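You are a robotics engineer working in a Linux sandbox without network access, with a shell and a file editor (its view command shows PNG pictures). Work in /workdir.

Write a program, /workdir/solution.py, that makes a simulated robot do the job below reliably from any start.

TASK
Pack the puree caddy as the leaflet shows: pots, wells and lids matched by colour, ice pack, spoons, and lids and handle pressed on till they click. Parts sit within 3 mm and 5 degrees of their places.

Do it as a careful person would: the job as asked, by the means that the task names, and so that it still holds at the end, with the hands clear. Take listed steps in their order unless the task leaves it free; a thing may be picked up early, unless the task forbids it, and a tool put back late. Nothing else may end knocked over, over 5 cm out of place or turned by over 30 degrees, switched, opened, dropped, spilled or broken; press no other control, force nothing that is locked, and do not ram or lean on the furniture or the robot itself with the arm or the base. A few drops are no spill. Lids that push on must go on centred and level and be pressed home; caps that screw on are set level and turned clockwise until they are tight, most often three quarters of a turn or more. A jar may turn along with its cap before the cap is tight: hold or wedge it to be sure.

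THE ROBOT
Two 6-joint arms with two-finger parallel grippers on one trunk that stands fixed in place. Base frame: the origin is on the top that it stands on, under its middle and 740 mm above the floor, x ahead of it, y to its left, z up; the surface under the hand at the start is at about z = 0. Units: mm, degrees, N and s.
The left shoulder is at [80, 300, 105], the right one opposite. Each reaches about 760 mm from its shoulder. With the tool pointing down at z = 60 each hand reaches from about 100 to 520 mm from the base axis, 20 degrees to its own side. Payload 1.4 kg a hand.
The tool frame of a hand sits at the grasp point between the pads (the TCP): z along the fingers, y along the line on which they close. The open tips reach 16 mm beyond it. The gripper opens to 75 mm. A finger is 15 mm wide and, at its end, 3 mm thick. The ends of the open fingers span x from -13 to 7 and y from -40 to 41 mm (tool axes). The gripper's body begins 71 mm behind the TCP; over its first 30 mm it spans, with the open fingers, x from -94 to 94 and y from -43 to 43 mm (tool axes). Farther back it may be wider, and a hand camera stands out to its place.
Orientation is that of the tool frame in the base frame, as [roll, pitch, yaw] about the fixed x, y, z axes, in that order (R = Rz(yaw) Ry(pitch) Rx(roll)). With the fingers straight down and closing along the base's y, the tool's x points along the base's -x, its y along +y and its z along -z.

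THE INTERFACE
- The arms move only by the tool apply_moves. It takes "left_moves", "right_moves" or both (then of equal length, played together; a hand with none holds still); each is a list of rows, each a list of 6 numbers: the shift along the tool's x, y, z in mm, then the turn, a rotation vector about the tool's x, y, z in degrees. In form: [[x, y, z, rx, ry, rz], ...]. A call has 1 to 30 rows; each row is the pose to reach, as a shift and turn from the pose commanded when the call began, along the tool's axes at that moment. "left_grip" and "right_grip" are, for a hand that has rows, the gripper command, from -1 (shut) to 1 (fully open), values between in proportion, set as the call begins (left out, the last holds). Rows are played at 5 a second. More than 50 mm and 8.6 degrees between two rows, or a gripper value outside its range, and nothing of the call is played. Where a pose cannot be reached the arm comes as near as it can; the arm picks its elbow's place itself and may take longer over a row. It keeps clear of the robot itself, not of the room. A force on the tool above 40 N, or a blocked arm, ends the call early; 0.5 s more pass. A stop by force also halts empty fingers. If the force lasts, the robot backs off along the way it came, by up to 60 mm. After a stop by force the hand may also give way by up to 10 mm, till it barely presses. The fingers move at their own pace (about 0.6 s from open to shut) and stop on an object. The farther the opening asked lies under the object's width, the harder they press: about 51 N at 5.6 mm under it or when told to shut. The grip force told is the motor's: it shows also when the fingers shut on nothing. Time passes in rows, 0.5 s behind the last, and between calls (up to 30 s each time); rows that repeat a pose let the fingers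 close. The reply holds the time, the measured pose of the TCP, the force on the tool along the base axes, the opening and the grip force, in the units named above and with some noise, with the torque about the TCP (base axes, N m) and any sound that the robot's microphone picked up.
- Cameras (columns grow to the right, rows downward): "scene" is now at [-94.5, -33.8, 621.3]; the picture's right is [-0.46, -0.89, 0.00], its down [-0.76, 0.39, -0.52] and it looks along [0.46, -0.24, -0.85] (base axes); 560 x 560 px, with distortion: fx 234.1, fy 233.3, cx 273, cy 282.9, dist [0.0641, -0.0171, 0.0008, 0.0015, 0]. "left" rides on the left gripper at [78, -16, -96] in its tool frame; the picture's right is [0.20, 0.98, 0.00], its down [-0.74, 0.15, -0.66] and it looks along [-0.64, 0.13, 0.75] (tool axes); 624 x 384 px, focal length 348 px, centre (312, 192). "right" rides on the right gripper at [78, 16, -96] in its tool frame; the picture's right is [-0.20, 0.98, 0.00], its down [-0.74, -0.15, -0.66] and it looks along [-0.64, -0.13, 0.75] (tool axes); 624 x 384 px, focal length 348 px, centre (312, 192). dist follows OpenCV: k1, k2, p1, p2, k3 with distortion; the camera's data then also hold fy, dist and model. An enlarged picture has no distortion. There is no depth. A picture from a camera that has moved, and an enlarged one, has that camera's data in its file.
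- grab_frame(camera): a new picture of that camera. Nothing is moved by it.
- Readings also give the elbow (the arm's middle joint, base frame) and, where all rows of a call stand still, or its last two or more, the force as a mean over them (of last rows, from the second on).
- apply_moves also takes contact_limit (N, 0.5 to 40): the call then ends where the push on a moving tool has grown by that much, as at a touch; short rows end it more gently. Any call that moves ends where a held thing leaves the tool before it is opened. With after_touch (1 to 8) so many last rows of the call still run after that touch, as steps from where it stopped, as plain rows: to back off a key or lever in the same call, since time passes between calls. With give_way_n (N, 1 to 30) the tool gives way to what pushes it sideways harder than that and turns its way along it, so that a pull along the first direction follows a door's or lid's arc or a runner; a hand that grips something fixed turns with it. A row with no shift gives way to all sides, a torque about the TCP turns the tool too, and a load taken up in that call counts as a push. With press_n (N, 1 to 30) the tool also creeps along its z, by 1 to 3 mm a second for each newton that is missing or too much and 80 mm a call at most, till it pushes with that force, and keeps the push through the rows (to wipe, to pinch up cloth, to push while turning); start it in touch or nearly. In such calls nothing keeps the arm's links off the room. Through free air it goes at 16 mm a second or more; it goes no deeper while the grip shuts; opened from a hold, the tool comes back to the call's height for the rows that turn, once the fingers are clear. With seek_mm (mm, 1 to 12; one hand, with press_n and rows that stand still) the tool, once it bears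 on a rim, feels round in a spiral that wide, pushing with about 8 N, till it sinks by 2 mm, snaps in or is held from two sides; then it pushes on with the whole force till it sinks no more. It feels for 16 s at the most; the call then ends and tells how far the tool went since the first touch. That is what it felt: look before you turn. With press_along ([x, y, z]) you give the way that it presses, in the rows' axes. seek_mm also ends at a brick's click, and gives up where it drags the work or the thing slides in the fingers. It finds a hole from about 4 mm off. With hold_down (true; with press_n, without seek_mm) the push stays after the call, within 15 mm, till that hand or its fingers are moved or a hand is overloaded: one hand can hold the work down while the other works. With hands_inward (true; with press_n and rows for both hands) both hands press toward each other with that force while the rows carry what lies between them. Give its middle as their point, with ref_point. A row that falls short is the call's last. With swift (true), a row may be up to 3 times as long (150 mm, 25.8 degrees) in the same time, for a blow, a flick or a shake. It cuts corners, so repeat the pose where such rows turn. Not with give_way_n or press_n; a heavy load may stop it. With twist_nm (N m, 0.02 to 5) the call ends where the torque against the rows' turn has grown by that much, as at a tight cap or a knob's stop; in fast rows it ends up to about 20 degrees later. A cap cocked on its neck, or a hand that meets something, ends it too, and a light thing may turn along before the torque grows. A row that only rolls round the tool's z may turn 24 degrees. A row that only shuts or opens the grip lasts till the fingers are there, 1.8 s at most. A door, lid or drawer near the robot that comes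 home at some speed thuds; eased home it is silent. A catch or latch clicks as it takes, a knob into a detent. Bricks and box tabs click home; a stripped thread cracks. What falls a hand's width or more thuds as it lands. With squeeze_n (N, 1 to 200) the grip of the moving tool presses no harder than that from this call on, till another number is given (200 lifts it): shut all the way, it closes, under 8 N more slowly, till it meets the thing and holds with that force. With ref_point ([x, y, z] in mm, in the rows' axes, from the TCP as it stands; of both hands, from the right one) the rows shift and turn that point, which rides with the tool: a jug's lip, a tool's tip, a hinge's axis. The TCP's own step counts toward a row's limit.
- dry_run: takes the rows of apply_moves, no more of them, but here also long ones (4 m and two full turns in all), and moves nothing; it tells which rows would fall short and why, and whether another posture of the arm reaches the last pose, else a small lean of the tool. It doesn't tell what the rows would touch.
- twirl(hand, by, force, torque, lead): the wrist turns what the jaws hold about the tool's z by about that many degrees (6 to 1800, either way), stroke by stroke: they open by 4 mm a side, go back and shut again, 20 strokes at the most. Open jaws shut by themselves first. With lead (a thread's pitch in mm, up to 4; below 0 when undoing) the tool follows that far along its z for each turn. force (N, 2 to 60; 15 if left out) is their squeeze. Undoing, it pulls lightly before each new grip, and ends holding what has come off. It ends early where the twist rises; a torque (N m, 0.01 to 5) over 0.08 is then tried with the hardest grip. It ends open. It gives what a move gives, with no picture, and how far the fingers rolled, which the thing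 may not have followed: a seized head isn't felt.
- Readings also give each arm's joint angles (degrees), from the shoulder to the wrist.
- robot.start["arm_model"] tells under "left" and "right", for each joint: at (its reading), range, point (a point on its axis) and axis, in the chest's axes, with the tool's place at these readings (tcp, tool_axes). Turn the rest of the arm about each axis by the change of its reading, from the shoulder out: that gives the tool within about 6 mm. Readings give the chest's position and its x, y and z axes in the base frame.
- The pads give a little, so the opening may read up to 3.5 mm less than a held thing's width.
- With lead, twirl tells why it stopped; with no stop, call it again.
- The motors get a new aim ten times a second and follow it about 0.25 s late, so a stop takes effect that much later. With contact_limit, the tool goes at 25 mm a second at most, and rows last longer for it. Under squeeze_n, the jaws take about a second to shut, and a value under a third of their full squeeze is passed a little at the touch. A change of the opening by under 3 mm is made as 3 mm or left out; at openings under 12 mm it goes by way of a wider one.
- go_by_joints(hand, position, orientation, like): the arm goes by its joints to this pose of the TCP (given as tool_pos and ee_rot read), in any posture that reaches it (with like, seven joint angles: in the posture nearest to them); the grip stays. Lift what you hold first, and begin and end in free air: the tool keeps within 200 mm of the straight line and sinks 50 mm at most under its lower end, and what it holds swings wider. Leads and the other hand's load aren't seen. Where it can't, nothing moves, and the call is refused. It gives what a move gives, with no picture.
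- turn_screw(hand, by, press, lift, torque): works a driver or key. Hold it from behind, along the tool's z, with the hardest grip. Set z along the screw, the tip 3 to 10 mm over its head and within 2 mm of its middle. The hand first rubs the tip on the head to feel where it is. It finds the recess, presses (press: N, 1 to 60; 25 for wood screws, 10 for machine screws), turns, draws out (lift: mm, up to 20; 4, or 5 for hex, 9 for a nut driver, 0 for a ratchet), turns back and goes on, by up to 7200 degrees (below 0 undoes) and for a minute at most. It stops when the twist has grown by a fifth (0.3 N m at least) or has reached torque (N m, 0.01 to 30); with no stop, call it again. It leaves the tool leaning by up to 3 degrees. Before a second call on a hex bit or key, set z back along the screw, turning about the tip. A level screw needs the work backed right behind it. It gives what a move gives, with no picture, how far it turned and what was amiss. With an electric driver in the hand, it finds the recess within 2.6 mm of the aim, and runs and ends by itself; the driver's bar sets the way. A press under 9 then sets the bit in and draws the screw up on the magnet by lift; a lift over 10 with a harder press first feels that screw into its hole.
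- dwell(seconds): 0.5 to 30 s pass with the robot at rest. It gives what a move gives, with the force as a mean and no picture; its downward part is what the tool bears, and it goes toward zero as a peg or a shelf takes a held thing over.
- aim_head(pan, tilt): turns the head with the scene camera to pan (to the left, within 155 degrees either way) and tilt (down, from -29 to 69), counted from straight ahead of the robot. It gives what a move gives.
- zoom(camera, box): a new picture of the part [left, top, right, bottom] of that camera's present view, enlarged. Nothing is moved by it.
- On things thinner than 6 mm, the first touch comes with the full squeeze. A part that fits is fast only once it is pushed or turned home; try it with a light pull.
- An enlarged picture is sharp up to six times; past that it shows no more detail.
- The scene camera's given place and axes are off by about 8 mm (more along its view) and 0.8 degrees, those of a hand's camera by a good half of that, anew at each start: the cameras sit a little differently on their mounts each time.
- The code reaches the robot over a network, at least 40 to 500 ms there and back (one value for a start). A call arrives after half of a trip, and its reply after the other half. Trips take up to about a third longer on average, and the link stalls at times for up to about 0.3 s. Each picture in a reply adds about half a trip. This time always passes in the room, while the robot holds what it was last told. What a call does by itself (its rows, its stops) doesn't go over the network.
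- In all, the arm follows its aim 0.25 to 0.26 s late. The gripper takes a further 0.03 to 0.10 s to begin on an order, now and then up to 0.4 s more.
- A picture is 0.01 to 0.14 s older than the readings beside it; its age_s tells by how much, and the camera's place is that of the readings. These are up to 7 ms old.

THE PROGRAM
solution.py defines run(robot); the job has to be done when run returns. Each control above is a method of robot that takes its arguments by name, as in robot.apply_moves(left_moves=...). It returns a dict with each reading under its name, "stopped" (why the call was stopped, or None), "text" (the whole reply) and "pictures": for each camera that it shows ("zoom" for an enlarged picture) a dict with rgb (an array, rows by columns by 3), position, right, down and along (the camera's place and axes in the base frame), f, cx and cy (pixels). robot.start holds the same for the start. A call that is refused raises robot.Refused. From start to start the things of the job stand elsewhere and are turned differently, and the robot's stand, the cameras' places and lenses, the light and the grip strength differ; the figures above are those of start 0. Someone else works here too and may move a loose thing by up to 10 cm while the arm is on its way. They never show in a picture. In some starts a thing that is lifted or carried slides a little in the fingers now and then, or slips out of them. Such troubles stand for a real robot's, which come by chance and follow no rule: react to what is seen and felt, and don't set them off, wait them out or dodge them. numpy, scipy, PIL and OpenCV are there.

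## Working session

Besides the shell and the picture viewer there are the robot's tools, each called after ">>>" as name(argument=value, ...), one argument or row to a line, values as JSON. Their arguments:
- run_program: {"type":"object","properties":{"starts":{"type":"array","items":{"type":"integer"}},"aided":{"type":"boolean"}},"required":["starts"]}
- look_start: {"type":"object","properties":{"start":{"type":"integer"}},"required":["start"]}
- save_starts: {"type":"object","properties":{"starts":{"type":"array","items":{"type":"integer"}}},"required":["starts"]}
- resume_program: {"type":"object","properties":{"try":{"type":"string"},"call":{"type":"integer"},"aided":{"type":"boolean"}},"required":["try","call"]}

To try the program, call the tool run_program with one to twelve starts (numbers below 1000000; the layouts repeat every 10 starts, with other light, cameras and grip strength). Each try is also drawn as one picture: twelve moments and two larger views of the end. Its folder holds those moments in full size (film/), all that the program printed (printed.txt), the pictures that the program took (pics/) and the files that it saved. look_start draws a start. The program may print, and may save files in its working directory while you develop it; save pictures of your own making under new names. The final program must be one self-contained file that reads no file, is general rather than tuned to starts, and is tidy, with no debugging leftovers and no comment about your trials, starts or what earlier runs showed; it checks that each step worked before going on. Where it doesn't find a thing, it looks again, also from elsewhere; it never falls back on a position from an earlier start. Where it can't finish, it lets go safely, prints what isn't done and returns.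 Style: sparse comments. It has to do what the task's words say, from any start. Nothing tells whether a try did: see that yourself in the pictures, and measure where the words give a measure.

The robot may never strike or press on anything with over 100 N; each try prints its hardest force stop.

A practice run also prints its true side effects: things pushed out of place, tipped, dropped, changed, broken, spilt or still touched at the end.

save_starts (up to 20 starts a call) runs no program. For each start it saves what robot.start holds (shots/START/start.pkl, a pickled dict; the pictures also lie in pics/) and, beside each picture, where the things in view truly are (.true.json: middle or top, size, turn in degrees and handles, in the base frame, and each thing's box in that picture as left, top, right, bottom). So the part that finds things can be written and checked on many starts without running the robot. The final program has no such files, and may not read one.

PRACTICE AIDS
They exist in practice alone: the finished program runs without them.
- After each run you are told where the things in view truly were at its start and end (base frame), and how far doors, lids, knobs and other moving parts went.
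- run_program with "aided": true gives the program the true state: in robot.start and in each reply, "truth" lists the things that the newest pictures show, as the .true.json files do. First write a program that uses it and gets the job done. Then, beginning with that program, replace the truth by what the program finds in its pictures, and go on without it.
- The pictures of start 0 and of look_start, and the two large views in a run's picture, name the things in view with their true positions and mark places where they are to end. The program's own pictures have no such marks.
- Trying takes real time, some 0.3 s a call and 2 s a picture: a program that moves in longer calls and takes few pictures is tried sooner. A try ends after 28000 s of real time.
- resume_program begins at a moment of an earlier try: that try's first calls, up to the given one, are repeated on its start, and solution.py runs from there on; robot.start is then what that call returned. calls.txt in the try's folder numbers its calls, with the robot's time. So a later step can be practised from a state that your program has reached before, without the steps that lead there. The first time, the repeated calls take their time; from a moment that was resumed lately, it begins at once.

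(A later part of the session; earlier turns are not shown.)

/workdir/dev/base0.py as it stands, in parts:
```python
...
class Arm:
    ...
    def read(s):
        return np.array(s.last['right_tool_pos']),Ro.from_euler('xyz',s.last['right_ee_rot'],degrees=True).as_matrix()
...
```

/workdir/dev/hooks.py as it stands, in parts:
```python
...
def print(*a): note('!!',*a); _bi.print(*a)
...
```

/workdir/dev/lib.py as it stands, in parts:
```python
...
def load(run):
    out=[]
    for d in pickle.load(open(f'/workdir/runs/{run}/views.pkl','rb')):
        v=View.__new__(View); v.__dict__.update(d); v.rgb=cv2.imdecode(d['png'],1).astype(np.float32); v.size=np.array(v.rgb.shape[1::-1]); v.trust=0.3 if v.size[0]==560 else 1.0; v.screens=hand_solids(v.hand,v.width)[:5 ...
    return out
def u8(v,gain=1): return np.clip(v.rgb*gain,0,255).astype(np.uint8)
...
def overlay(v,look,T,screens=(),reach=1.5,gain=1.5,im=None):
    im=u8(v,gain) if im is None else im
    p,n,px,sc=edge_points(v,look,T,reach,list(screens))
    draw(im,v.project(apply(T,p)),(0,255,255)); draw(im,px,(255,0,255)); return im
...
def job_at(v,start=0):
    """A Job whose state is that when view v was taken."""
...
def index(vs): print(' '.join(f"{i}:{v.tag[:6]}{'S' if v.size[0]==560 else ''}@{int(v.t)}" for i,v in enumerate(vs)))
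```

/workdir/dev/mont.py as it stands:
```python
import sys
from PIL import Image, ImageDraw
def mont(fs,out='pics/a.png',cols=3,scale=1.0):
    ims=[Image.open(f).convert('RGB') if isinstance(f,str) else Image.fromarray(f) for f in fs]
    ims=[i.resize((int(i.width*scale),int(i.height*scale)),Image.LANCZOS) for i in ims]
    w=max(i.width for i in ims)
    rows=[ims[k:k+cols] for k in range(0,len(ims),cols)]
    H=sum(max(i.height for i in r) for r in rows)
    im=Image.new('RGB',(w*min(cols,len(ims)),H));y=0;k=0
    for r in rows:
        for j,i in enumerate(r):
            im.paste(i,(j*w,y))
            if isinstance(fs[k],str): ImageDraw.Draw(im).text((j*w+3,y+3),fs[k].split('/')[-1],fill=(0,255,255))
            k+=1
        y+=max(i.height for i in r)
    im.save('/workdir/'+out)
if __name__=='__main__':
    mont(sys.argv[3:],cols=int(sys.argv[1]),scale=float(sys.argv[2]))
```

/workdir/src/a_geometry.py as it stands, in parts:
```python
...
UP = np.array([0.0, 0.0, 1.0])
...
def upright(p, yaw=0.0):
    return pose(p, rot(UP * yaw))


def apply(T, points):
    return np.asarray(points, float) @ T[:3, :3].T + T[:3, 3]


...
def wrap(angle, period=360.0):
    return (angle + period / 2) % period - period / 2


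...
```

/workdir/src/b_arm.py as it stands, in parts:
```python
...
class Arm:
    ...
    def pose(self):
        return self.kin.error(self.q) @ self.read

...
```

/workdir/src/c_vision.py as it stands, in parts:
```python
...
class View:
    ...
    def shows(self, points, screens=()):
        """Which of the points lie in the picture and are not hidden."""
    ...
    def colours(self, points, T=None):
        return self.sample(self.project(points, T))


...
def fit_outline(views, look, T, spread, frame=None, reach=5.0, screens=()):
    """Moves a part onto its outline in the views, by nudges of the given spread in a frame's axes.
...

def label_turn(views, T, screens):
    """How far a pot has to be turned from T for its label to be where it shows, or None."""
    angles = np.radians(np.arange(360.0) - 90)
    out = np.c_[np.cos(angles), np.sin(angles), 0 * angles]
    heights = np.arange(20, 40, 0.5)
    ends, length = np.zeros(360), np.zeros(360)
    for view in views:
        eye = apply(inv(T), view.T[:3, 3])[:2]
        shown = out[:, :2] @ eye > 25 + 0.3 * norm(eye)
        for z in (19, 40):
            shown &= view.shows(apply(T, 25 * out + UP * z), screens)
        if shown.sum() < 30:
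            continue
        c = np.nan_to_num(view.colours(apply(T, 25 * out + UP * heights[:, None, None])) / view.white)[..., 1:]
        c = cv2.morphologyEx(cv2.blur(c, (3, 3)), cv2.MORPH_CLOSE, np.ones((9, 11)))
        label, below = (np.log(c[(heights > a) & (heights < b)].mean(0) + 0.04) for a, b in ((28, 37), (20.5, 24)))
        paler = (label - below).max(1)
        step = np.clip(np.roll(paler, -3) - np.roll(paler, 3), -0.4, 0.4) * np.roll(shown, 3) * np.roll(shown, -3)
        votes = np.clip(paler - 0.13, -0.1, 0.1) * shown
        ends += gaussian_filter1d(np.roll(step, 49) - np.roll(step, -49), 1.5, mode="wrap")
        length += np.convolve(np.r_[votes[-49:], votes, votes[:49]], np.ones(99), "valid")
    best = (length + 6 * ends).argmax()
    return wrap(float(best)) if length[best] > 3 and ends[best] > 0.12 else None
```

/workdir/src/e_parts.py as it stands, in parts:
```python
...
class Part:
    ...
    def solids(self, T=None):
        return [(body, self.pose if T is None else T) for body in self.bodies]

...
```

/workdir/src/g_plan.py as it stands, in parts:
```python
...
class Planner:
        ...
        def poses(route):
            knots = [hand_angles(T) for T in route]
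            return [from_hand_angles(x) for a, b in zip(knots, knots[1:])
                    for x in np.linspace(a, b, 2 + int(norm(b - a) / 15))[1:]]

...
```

```bash
cd /workdir && cut -c1-330 runs/012_start0/notes.txt; echo; cut -c1-330 runs/012_start1/notes.txt
```

```text
  46 cal [278.7,-243.2,30.] -91.49 15 [2.3,3.4,2.4,1.,0.8,1.2]
  51 survey cart[312,68,13,-91] peat[234,-34,14,-91] plut[318,-28,12,-70] bant[228,62,14,-51] orad[235,-529,9,-91] gredNone purdNone yeld[320,-529,9,-91] icek[416,24,4,-86] farn[391,-523,11,-91] nean[380,-512,11,-91] hane[431,-481,13,-90]
  87 survey cart[312,68,13,-91] peat[234,-34,14,-91] plut[318,-28,12,-70] bant[228,62,14,-51] orad[235,-529,9,-91] gred[320,-433,9,-91] purd[235,-433,9,-91] yeld[320,-529,9,-91] icek[416,24,4,-86] farn[391,-523,11,-91] nean[380,-512,11,-91] hane[431,-481,13,-90]
  94 == carrot pot [312.1,67.9,13.] -91.49 yaw 38 lean 5 twist 0
 101 !! moved carrot pot [1.1,-0.9,-0.5,-20.]
 101 == carrot pot [313.2,67.,12.5] -111.49 yaw 28 lean 5 twist 0
 120   measure_held [-1.4,-0.8,-0.8,-0.1,-0.6,0.]
 130   caddy_views [0.,0.,0.,-0.1,0.2,0.1,0.,0.,0.2]
 130   measure_held [0.3,-0.1,-0.4,0.1,0.2,-0.]
 156   lower True [0.7,-0.5,-1.1,-0.1,0.,-0.1] [-0.2,0.3,9.3]
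 162   caddy_views [0.,-0.,-0.,0.,0.4,-0.5,0.,0.,0.2]
 162   inspect [0.7,-0.6,-0.5,0.,0.3,-0.] 0.99 200.00
 165 == pea pot [233.8,-33.7,13.7] -91.49 yaw 18 lean 0 twist 0
 182   measure_held [0.1,-0.1,-0.2,0.2,0.1,-0.]
 188   caddy_views [-0.,0.,-0.,-0.,-0.5,0.1,-0.,-0.1,-0.2]
 188   measure_held [-0.6,-0.8,0.,-0.1,-0.4,0.]
 207   lower True [-0.2,0.7,-1.,-0.1,0.1,0.] [0.9,-0.5,4.9]
 212   caddy_views [0.,0.,-0.,0.2,0.3,-0.7,0.,-0.,0.1]
 212   inspect [-0.9,0.3,-0.8,0.1,0.1,-0.] 0.97 224.00
 216 == plum pot [319.5,-29.5,12.5] -72.49 yaw 47 lean 0 twist 0
 235   measure_held [0.4,-1.,0.5,-0.1,0.1,0.]
 239 !! STOP stopped in row 6 (right hand): the held thing left the tool; the commanded pose is now the measured one [252.7,-139.5,110.6] [0.5,-0.2,-0.1] 0.00
 241 !! the plum pot slipped out of the fingers
 250 survey cart[331,-203,6,-92] peat[327,-286,6,-91] plut[293,-62,12,-71] bant[228,62,14,-52] orad[235,-529,9,-91] gred[320,-433,9,-91] purd[235,-433,9,-91] yeld[320,-529,9,-91] icek[417,24,2,-86] farn[391,-523,11,-91] nean[380,-512,11,-91] hane[431,-481,13,-90]
 250 == plum pot [293.1,-61.6,12.4] -70.51 yaw 49 lean 0 twist 0
 275   measure_held [-0.3,-0.5,-0.1,-0.2,-0.3,-0.]
 281   caddy_views [0.,0.,-0.,-0.1,0.5,0.1,-0.1,0.,0.1]
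 281   measure_held [-0.5,1.3,-0.1,0.,0.2,0.]
 303   lower True [-0.5,-0.2,-1.3,0.2,0.3,-0.2] [2.8,2.5,9.9]
 309   caddy_views [-0.,-0.,0.,0.4,0.3,-0.3,-0.1,0.,-0.2]
 309   inspect [-0.3,-0.2,-1.4,0.1,0.1,0.] 1.00 226.00
 313 == banana pot [227.5,62.4,14.3] -51.49 yaw 58 lean 0 twist 0
 334   measure_held [-0.7,-1.,0.5,0.3,-0.6,-0.]
 341   caddy_views [0.,0.,0.,0.1,0.,0.1,-0.1,0.1,0.1]
 341   measure_held [-0.4,0.9,-0.3,-0.2,0.5,-0.]
 368   lower True [0.1,0.4,-1.3,-0.1,-0.2,0.2] [4.9,-1.5,12.9]
 373   caddy_views [-0.,0.,0.,0.3,-0.1,-0.2,-0.,0.,-0.1]
 373   inspect [-0.6,-0.,-0.3,-0.,0.2,-0.] 0.96 214.00
 376 == orange lid [234.7,-529.3,9.] -91.49 yaw -11 lean 0 twist 0
 380 !! moved near spoon [9.9,70.7,-0.,0.]
 380 == orange lid [235.3,-529.,9.] -91.49 yaw -11 lean 0 twist 0
 398   measure_held [0.2,-0.1,0.,0.1,0.3,-0.]
 405   caddy_views [-0.,-0.,-0.,-0.1,-0.3,0.3,-0.,-0.,-0.]
 405 !!measure_held [0.7,-0.5,3.3,-0.1,-10.5,0.]
 412   caddy_views [-0.,0.,0.,0.5,-0.2,-0.,-0.,-0.3,-0.1]
 412 !!measure_held [-2.4,0.2,-2.8,-0.1,9.1,-0.]
 418   caddy_views [-0.,-0.,-0.,0.3,-0.7,0.1,0.,0.,-0.1]
 418   measure_held [0.3,-0.5,-0.2,0.1,1.,0.]
 432   lower True [-0.5,-0.1,-0.1,-0.1,-0.,0.1] [-1.8,-1.5,6.2]
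 442    heard: snap F [1.7,-1.,22.7]
 448   caddy_views [-0.1,0.,0.,0.5,-0.5,-0.2,-0.,-0.1,-0.1]
 448   inspect [-1.,0.2,-0.1,0.1,0.2,0.] 0.89 260.00
 451 == green lid [319.5,-433.1,9.5] -91.49 yaw -11 lean 25 twist 0
 455 !! moved near spoon [5.7,-0.5,-0.1,0.]
 471   measure_held [-0.5,-0.1,-0.4,-0.,0.,0.]
 478   caddy_views [0.,0.,0.,0.5,0.1,0.1,0.1,-0.2,0.2]
 478   measure_held [-0.9,1.2,-0.1,-0.1,-0.,-0.]
 489   lower True [-0.,-0.3,0.1,0.1,-0.,0.1] [-2.9,1.1,13.2]
 492    heard: snap F [-5.2,-0.5,17.9]
 498   caddy_views [0.1,-0.,-0.,0.5,-0.2,-0.1,0.,-0.2,-0.1]
 498   inspect [1.2,-0.2,-0.6,-0.1,-0.7,-0.] 0.94 242.00
 501 == purple lid [233.4,-432.2,9.6] -91.49 yaw -41 lean 0 twist 80
 517   measure_held [-0.,0.8,0.4,0.1,-0.3,0.]
 524   caddy_views [0.,0.,-0.,-0.3,0.4,0.2,-0.1,0.1,0.]
 524   measure_held [0.2,-0.7,-0.3,0.2,-0.3,-0.]
 535   lower True [-0.9,0.1,0.3,-0.,-0.,-0.] [1.7,1.1,8.1]
 538    heard: snap F [-1.1,1.9,13.6]
 544   caddy_views [0.,0.,0.,0.,0.7,-0.3,-0.1,-0.,0.1]
 544   inspect [-0.5,-0.3,-0.3,-0.4,-0.1,0.] 0.89 272.00
 547 == yellow lid [319.3,-528.7,9.9] -91.49 yaw -1 lean 25 twist 340
 567   measure_held [-0.2,-0.8,-0.,-0.1,0.1,0.]
 574   caddy_views [-0.,0.,0.,0.3,0.1,0.1,-0.,-0.1,0.]
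 574 !!measure_held [2.3,-0.5,6.3,0.3,-11.8,-0.]
 581   caddy_views [-0.,0.,-0.,0.3,-0.1,0.,-0.,0.,-0.1]
 581 !!measure_held [-4.3,-0.1,-5.1,-0.1,11.2,-0.]
 588   caddy_views [0.,-0.,0.,0.2,0.1,0.2,-0.,-0.1,-0.]
 588   measure_held [0.3,0.8,-1.7,-0.1,1.3,-0.]
 601   lower True [-0.7,0.5,1.2,-0.1,0.1,-0.1] [-1.5,-0.3,7.]
 606    heard: snap F [-2.2,-0.8,15.1]
 612   caddy_views [0.1,-0.,0.,0.1,0.4,-0.1,0.,-0.1,0.1]
 612   inspect [0.6,-0.1,-0.1,0.3,-0.4,0.] 0.87 208.00
 615 == ice pack [419.2,24.3,2.1] -86.88 yaw 93 lean 25 twist 0
 620 !! moved ice pack [-5.5,0.,0.4,0.1]
 640 !!measure_held [0.3,0.2,-5.9,-0.4,-0.1,0.2]
 651   caddy_views [-0.,-0.,0.,0.,0.2,-0.1,0.,-0.,-0.]
 651 !!measure_held [0.6,-0.4,3.7,-0.2,0.1,-0.1]
 678   lower True [-0.,0.4,-0.1,0.1,0.,0.1] [1.1,-1.5,6.9]
 683   caddy_views [0.1,0.,0.,0.3,0.4,-0.,-0.1,-0.,0.1]
 683   inspect [0.4,-0.3,0.4,-0.,0.1,0.5] 0.98 246.00
 687 == far spoon [389.5,-521.1,11.] -91.49 yaw -91 lean 20 twist 0
 717   measure_held [0.9,0.4,-0.4,0.3,0.2,-0.2]
 724   caddy_views [-0.,-0.,-0.,0.,0.,0.,0.,0.,0.]
 724   measure_held [-0.2,0.3,0.3,-0.1,-0.2,-0.]
 749   lower True [-0.1,-0.6,-0.2,-0.1,-0.2,-0.2] [1.2,0.2,6.6]
 755   caddy_views [-0.,-0.,-0.,-0.1,-0.2,-0.,-0.1,-0.,-0.1]
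 755   inspect [0.4,-0.7,-0.,-0.7,-0.1,-0.1] 0.94 158.00
 758 == near spoon [393.,-444.2,10.8] -91.49 yaw -91 lean 15 twist 0
 779   measure_held [0.6,1.2,-2.4,0.,0.,0.]
 788   caddy_views [0.,0.,0.,0.,0.,0.,0.,0.,0.]
 788   measure_held [0.3,-0.3,0.4,-0.1,-0.,-0.]
 812   lower True [0.1,0.,0.5,0.,-0.1,0.1] [1.3,0.4,7.1]
 818   caddy_views [0.,-0.,0.,-0.1,0.,0.1,-0.,0.1,-0.]
 818   inspect [0.1,-1.,0.3,-1.,-0.,-0.1] 0.92 140.00
 821 == handle [431.9,-481.8,11.9] -90.43 yaw -90 lean 20 twist 180
 845   measure_held [1.1,1.3,-1.2,0.,-0.3,0.1]
 857   caddy_views [-0.,-0.,0.,-0.3,0.8,-0.,-0.,-0.,0.1]
 857   measure_held [-1.1,-1.,-0.2,0.5,0.2,-0.8]
 888   lower True [-0.1,0.4,0.2,0.1,0.,-0.] [0.3,0.2,11.1]
 891    heard: snap F [0.,0.6,13.9]
 897   caddy_views [-0.,-0.,0.,-0.1,0.5,0.2,-0.1,-0.1,0.]
 897   inspect [0.,0.4,-0.9,-0.1,-0.1,-0.1] 0.89 496.00

  34 cal [286.,-239.9,30.] -95.03 15 [3.5,5.1,2.1,1.3,0.6,1.5]
  38 survey cart[339,57,14,-112] peat[258,-43,14,-92] plut[343,-38,13,-72] bant[254,53,14,-52] orad[246,-530,9,-95] gred[327,-281,30,-95] purdNone yeld[331,-530,9,-95] icek[437,13,4,-93] farnNone neanNone haneNone
  72 survey cart[339,57,14,-112] peat[258,-43,14,-92] plut[343,-38,13,-72] bant[254,53,14,-52] orad[246,-530,9,-95] gred[327,-281,30,-95] purd[246,-434,9,-95] yeld[331,-530,9,-95] icek[437,13,4,-93] farn[402,-443,11,-95] nean[402,-524,11,-95] hane[442,-482,13,-91]
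 104 == carrot pot [338.9,56.6,13.9] -112.03 yaw 27 lean 10 twist 0
 111 !! moved ice pack [4.5,-0.2,-1.2,5.3]
 111 == carrot pot [338.5,56.,13.1] -112.03 yaw 27 lean 10 twist 0
 137   measure_held [1.5,0.1,-1.3,-0.2,0.8,-0.]
 146   caddy_views [-0.,0.,0.,0.2,0.1,-0.1,-0.,-0.1,0.]
 146   measure_held [-1.,-0.9,1.2,0.1,-0.7,-0.]
 157   lower True [-1.,0.2,-1.1,-0.,0.1,0.1] [-0.3,-0.6,5.2]
 162   caddy_views [-0.,-0.,-0.,0.3,0.4,-0.3,0.,-0.1,0.2]
 162   inspect [-1.1,-0.4,-0.5,0.1,0.3,-0.] 0.98 192.00
 165 == pea pot [258.5,-43.1,13.7] -92.03 yaw -42 lean 10 twist 0
 181   measure_held [0.8,-0.,-0.1,0.,-0.1,0.]
 181 !! there is no free way for the hand
 181 !! there is no free way for the hand
 181 !! there is no free way for the hand
 181 !! there is no free way for the hand
 181 !! Traceback (most recent call last):
  File "solution.py", line 1244, in run
    try: Job(robot).work()
         ~~~~~~~~~~~~~~~^^
  File "solution.py", line 1186, in work
    self.pack(part)
    ~~~~~~~~~^^^^^^
  File "solution.py", line 1238, in _pk2
    def _pk2(s,p): s._part=p.name; return _pack(s,p)
                                          ~~~~~^^^^^
  File "solution.py", line 1180, in pack
    raise Trouble(f"the {part.name} could not be packed")
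<run_path>.Trouble: the pea pot could not be packed
```

View /workdir/runs/012_start0/film.png

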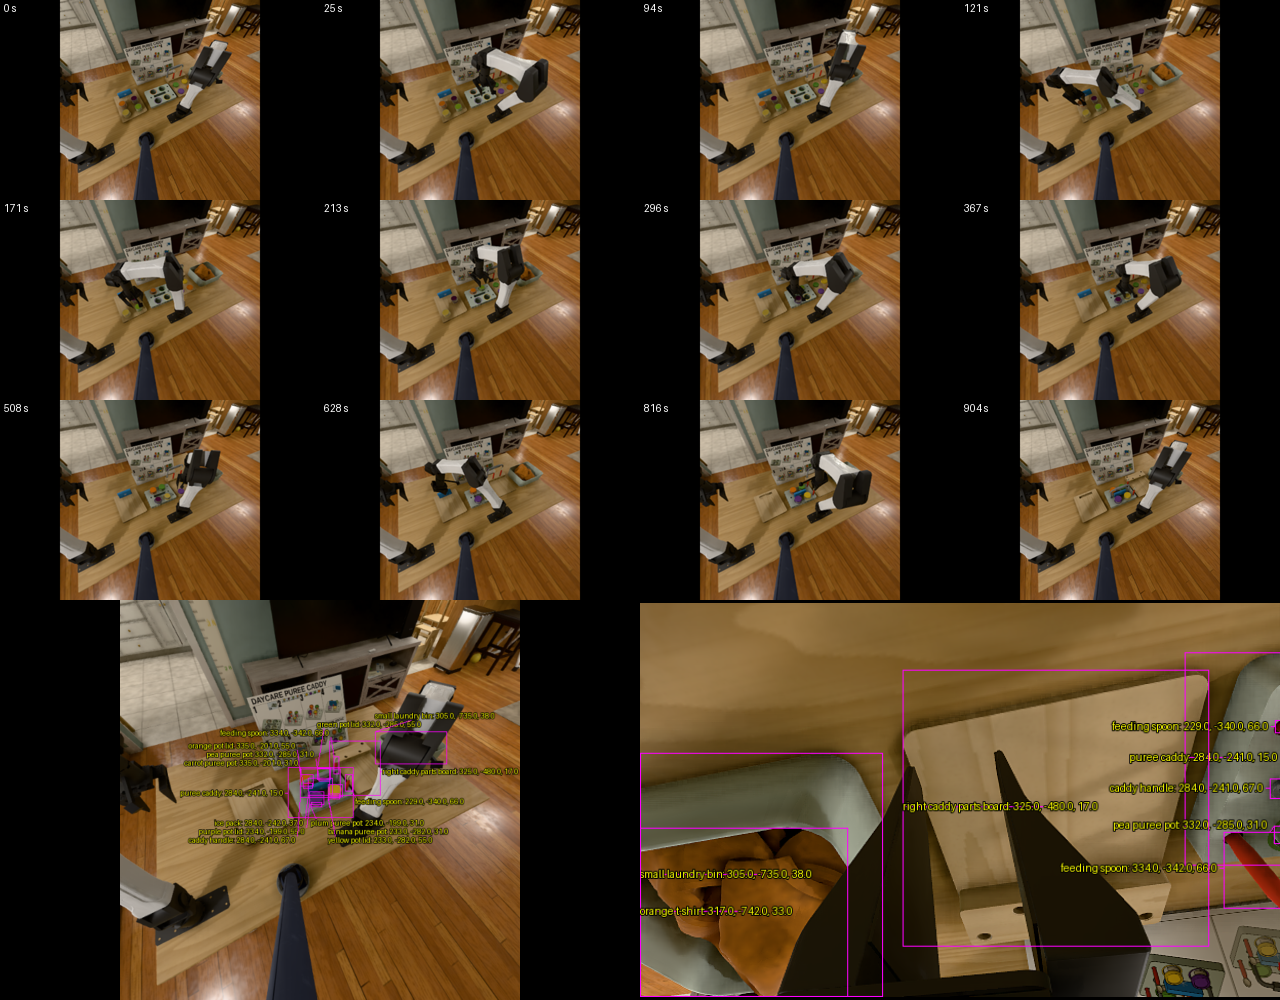

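```bash
cd /workdir/dev && cat > t.py <<'E'
from lib import *
vs=load('012_start0')
truth={'carrot pot':-112,'pea pot':-92,'plum pot':-72,'banana pot':-52}
ims=[]
for i,v in enumerate(vs):
    if v.tag=='pick' and v.part in truth and v.size[0]!=560 and not v.carried:
        j=job_at(v); p=j.P[v.part]; scr=j.sight.solids(p)
        T,sh,l=fit_outline([v],p.look,upright(p.pose[:3,3],truth[v.part]),[3,3,0.5,0,0,0],screens=scr)
        print(i,v.part,label_turn([v],T,scr))
        a=np.radians(np.arange(-100,100,0.5)-90); out=np.c_[np.cos(a),np.sin(a),0*a]; h=np.arange(50,0,-0.4)
        c=v.colours(apply(T,25*out[None]+UP*h[:,None,None]))/v.white
        im=np.clip(np.nan_to_num(c)*300,0,255).astype(np.uint8).copy()
        for x in (-49,49): im[:12,int((x+100)*2)]=(0,255,255)
        ims+=[cv2.resize(u8(v,1.5),None,fx=.64,fy=.64),im]
ims=ims[0::2][2:5]+ims[1::2][2:5]
mont(ims,'pics/a.png',3,1)
print([(i,v.tag,v.part,int(v.t)) for i,v in enumerate(vs) if int(v.t) in (398,405,412,567,574,581,640,651) or int(v.t)+1 in (398,405,412,567,574,581,640,651)])
E
python3 t.py
```

```text
29 carrot pot 0.0
38 pea pot 1.0
47 plum pot 1.0
56 plum pot 24.0
65 banana pot 10.0
[(77, 'pick', 'orange lid', 398), (78, 'pick', 'orange lid', 398), (79, 'caddy_views', 'orange lid', 405), (80, 'caddy_views', 'orange lid', 405), (81, 'caddy_views', 'orange lid', 412), (82, 'caddy_views', 'orange lid', 412), (108, 'pick', 'yellow lid', 567), (109, 'pick', 'yellow lid', 567), (110, 'caddy_views', 'yellow lid', 574), (111, 'caddy_views', 'yellow lid', 574), (112, 'caddy_views', 'yellow lid', 581), (113, 'caddy_views', 'yellow lid', 581), (121, 'pick', 'ice pack', 640), (122, 'pick', 'ice pack', 640), (123, 'caddy_views', 'ice pack', 651), (124, 'caddy_views', 'ice pack', 651)]
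```

View /workdir/pics/a.png

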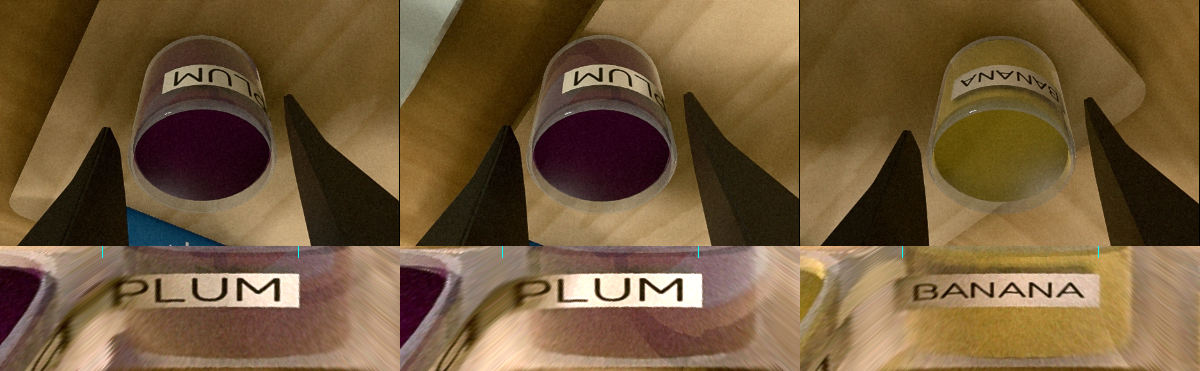

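```bash
cd /workdir && python3 - <<'E'
s=open('src/c_vision.py').read()
i=s.index('def label_turn')
s=s[:i]+'''def label_turn(views, T, screens):
    """How far a pot has to be turned from T for its label to be where it shows, or None."""
    angles = np.radians(np.arange(360.0) - 90)
    out = np.c_[np.cos(angles), np.sin(angles), 0 * angles]
    heights = np.arange(20, 40, 0.5)
    ends, length = np.zeros(360), np.zeros(360)
    for view in views:
        sights = apply(inv(T), view.T[:3, 3])[:2] - 25 * out[:, :2]
        weight = np.clip(((out[:, :2] * sights).sum(1) / norm(sights, axis=1) - 0.25) / 0.35, 0, 1)
        for z in (19, 40):
            weight *= view.shows(apply(T, 25 * out + UP * z), screens)
        c = np.nan_to_num(view.colours(apply(T, 25 * out + UP * heights[:, None, None])) / view.white)[..., 1:]
        c = cv2.morphologyEx(cv2.blur(c, (3, 3)), cv2.MORPH_CLOSE, np.ones((9, 11)))
        label, below = (np.log(c[(heights > a) & (heights < b)].mean(0) + 0.04) for a, b in ((28, 37), (20.5, 24)))
        steps = [np.roll(x, -3, 0) - np.roll(x, 3, 0) for x in (label, label - below)]
        sure = np.minimum(np.roll(weight, 3), np.roll(weight, -3))
        begins, stops = (np.clip(np.min(sign * np.array(steps), axis=0).max(1), 0, 0.5) * sure for sign in (1, -1))
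        ends += gaussian_filter1d(np.roll(begins, 49) + np.roll(stops, -49), 1.5, mode="wrap")
        votes = np.clip((label - below).max(1) - 0.13, -0.1, 0.1) * weight
        length += np.convolve(np.r_[votes[-49:], votes, votes[:49]], np.ones(99), "valid")
    best = (length + 10 * ends).argmax()
    return wrap(float(best)) if length[best] > 2.5 and ends[best] > 0.15 else None

'''
open('src/c_vision.py','w').write(s)
E
cat > dev/lab2.py <<'E'
from lib import *
truth={'carrot pot':-112,'pea pot':-92,'plum pot':-72,'banana pot':-52}
for run in sys.argv[1:]:
 vs=load(run)
 for name in truth:
  out=[]; good=0
  for i,v in enumerate(vs):
    P=v.poses.get(name)
    if P is None or P[1,3]<-110 or v.carried==name: continue
    j=job_at(v); p=j.P[name]
    scr=j.sight.solids(p)
    T,sh,l=fit_outline([v],p.look,upright(p.pose[:3,3],truth[name]),[3,3,0.5,0,0,0],screens=scr)
    if l<40: continue
    t=label_turn([v],T,scr)
    if t is not None and abs(t)<=2: good+=1
    else: out.append('%d%s:%s'%(i,'S'*int(v.size[0]==560),t))
  print(name,good,*out)
E
cd dev && python3 lab2.py 011_start0 012_start0 012_start1; cat > t.py <<'E'
from lib import *
vs=load('012_start0')
ims=[]
for a,b in ((77,79),(79,81),(110,112)):
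    v=vs[b if a==77 else a]
for i in (79,80,110,111):
    v=vs[i]; j=job_at(v); p=j.sight.carried
    ims.append(overlay(v,p.look,v.hand@v.held,j.sight.solids(p),4))
ims[1]=cv2.resize(ims[1][60:360,130:430],(560,560)); ims[3]=cv2.resize(ims[3][160:460,130:430],(560,560))
mont([ims[0],ims[2],ims[1],ims[3]],'pics/a.png',2,1)
E
python3 t.py
```

```text
carrot pot 2 20S:None 22S:None 23:None
pea pot 7 34:None
plum pot 12 45:None
banana pot 14 47S:None 54:None
carrot pot 5 28S:None
pea pot 7 31S:None
plum pot 12 22S:None 25:None 56:32.0
banana pot 15 49S:None 53:None 58S:None
carrot pot 4 26S:-42.0 28S:None
pea pot 9 31S:None
plum pot 7
banana pot 5
```

View /workdir/pics/a.png

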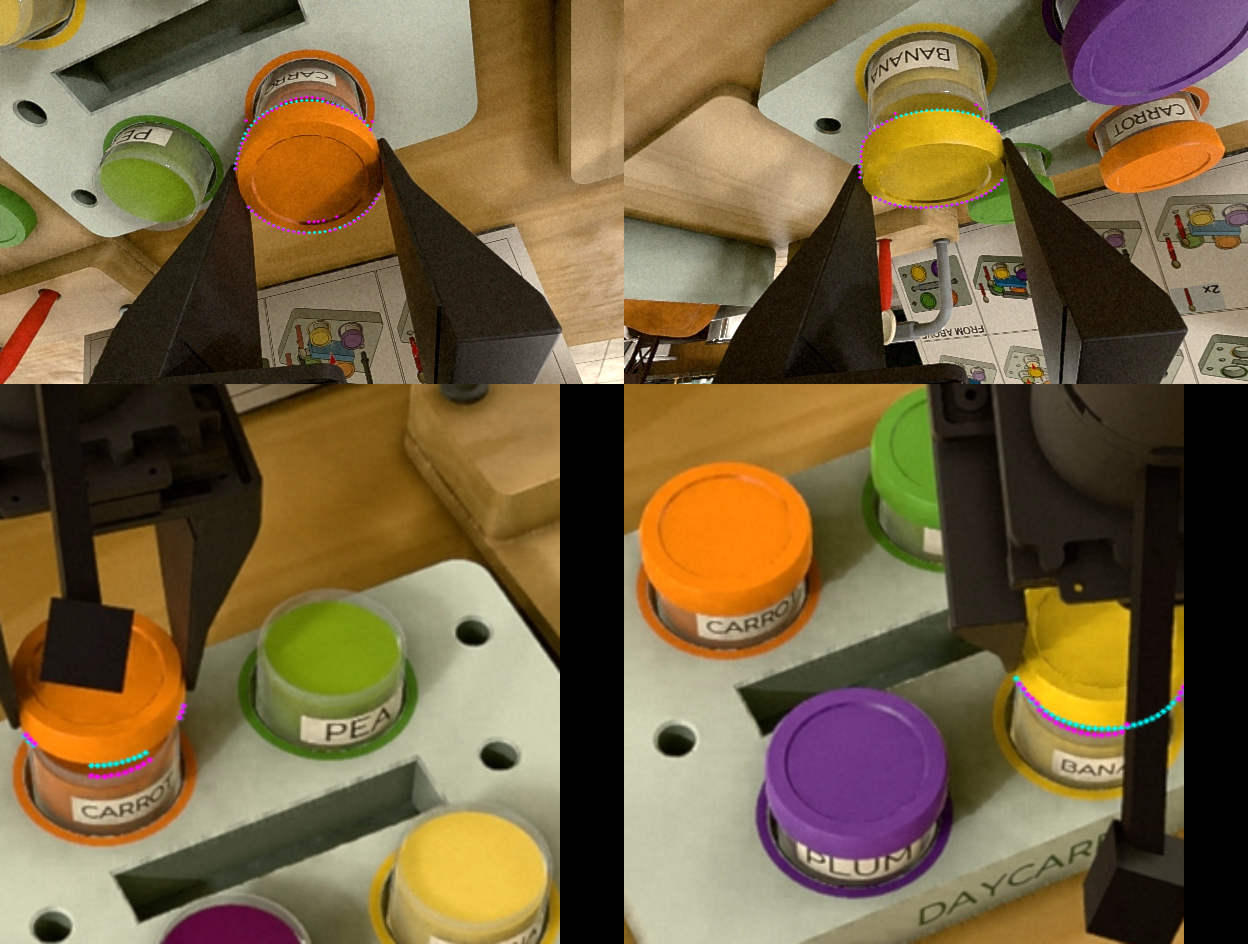

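```bash
cd /workdir/dev && cat > t.py <<'E'
from lib import *
vs=load('012_start0')
ims=[]
for i in (121,123,122,124):
    v=vs[i]; j=job_at(v); p=j.sight.carried
    ims.append(overlay(v,p.look,v.hand@v.held,j.sight.solids(p),4))
mont(ims,'pics/a.png',2,1)
v=vs[121]; print(v.held, vs[123].held, v.poses['ice pack'][:3,3], vs[120].poses['ice pack'][:3,3], vs[120].tag)
E
python3 t.py
```

```text
[[ 0.91 -0.   -0.42 17.02]
 [-0.   -1.   -0.   -0.89]
 [-0.42  0.   -0.91 48.28]
 [ 0.    0.    0.    1.  ]] [[ 0.91 -0.   -0.42 17.25]
 [-0.   -1.   -0.01 -0.27]
 [-0.42  0.01 -0.91 42.42]
 [ 0.    0.    0.    1.  ]] [415.5   27.7   33.75] [413.73  24.3    2.57] pick
```

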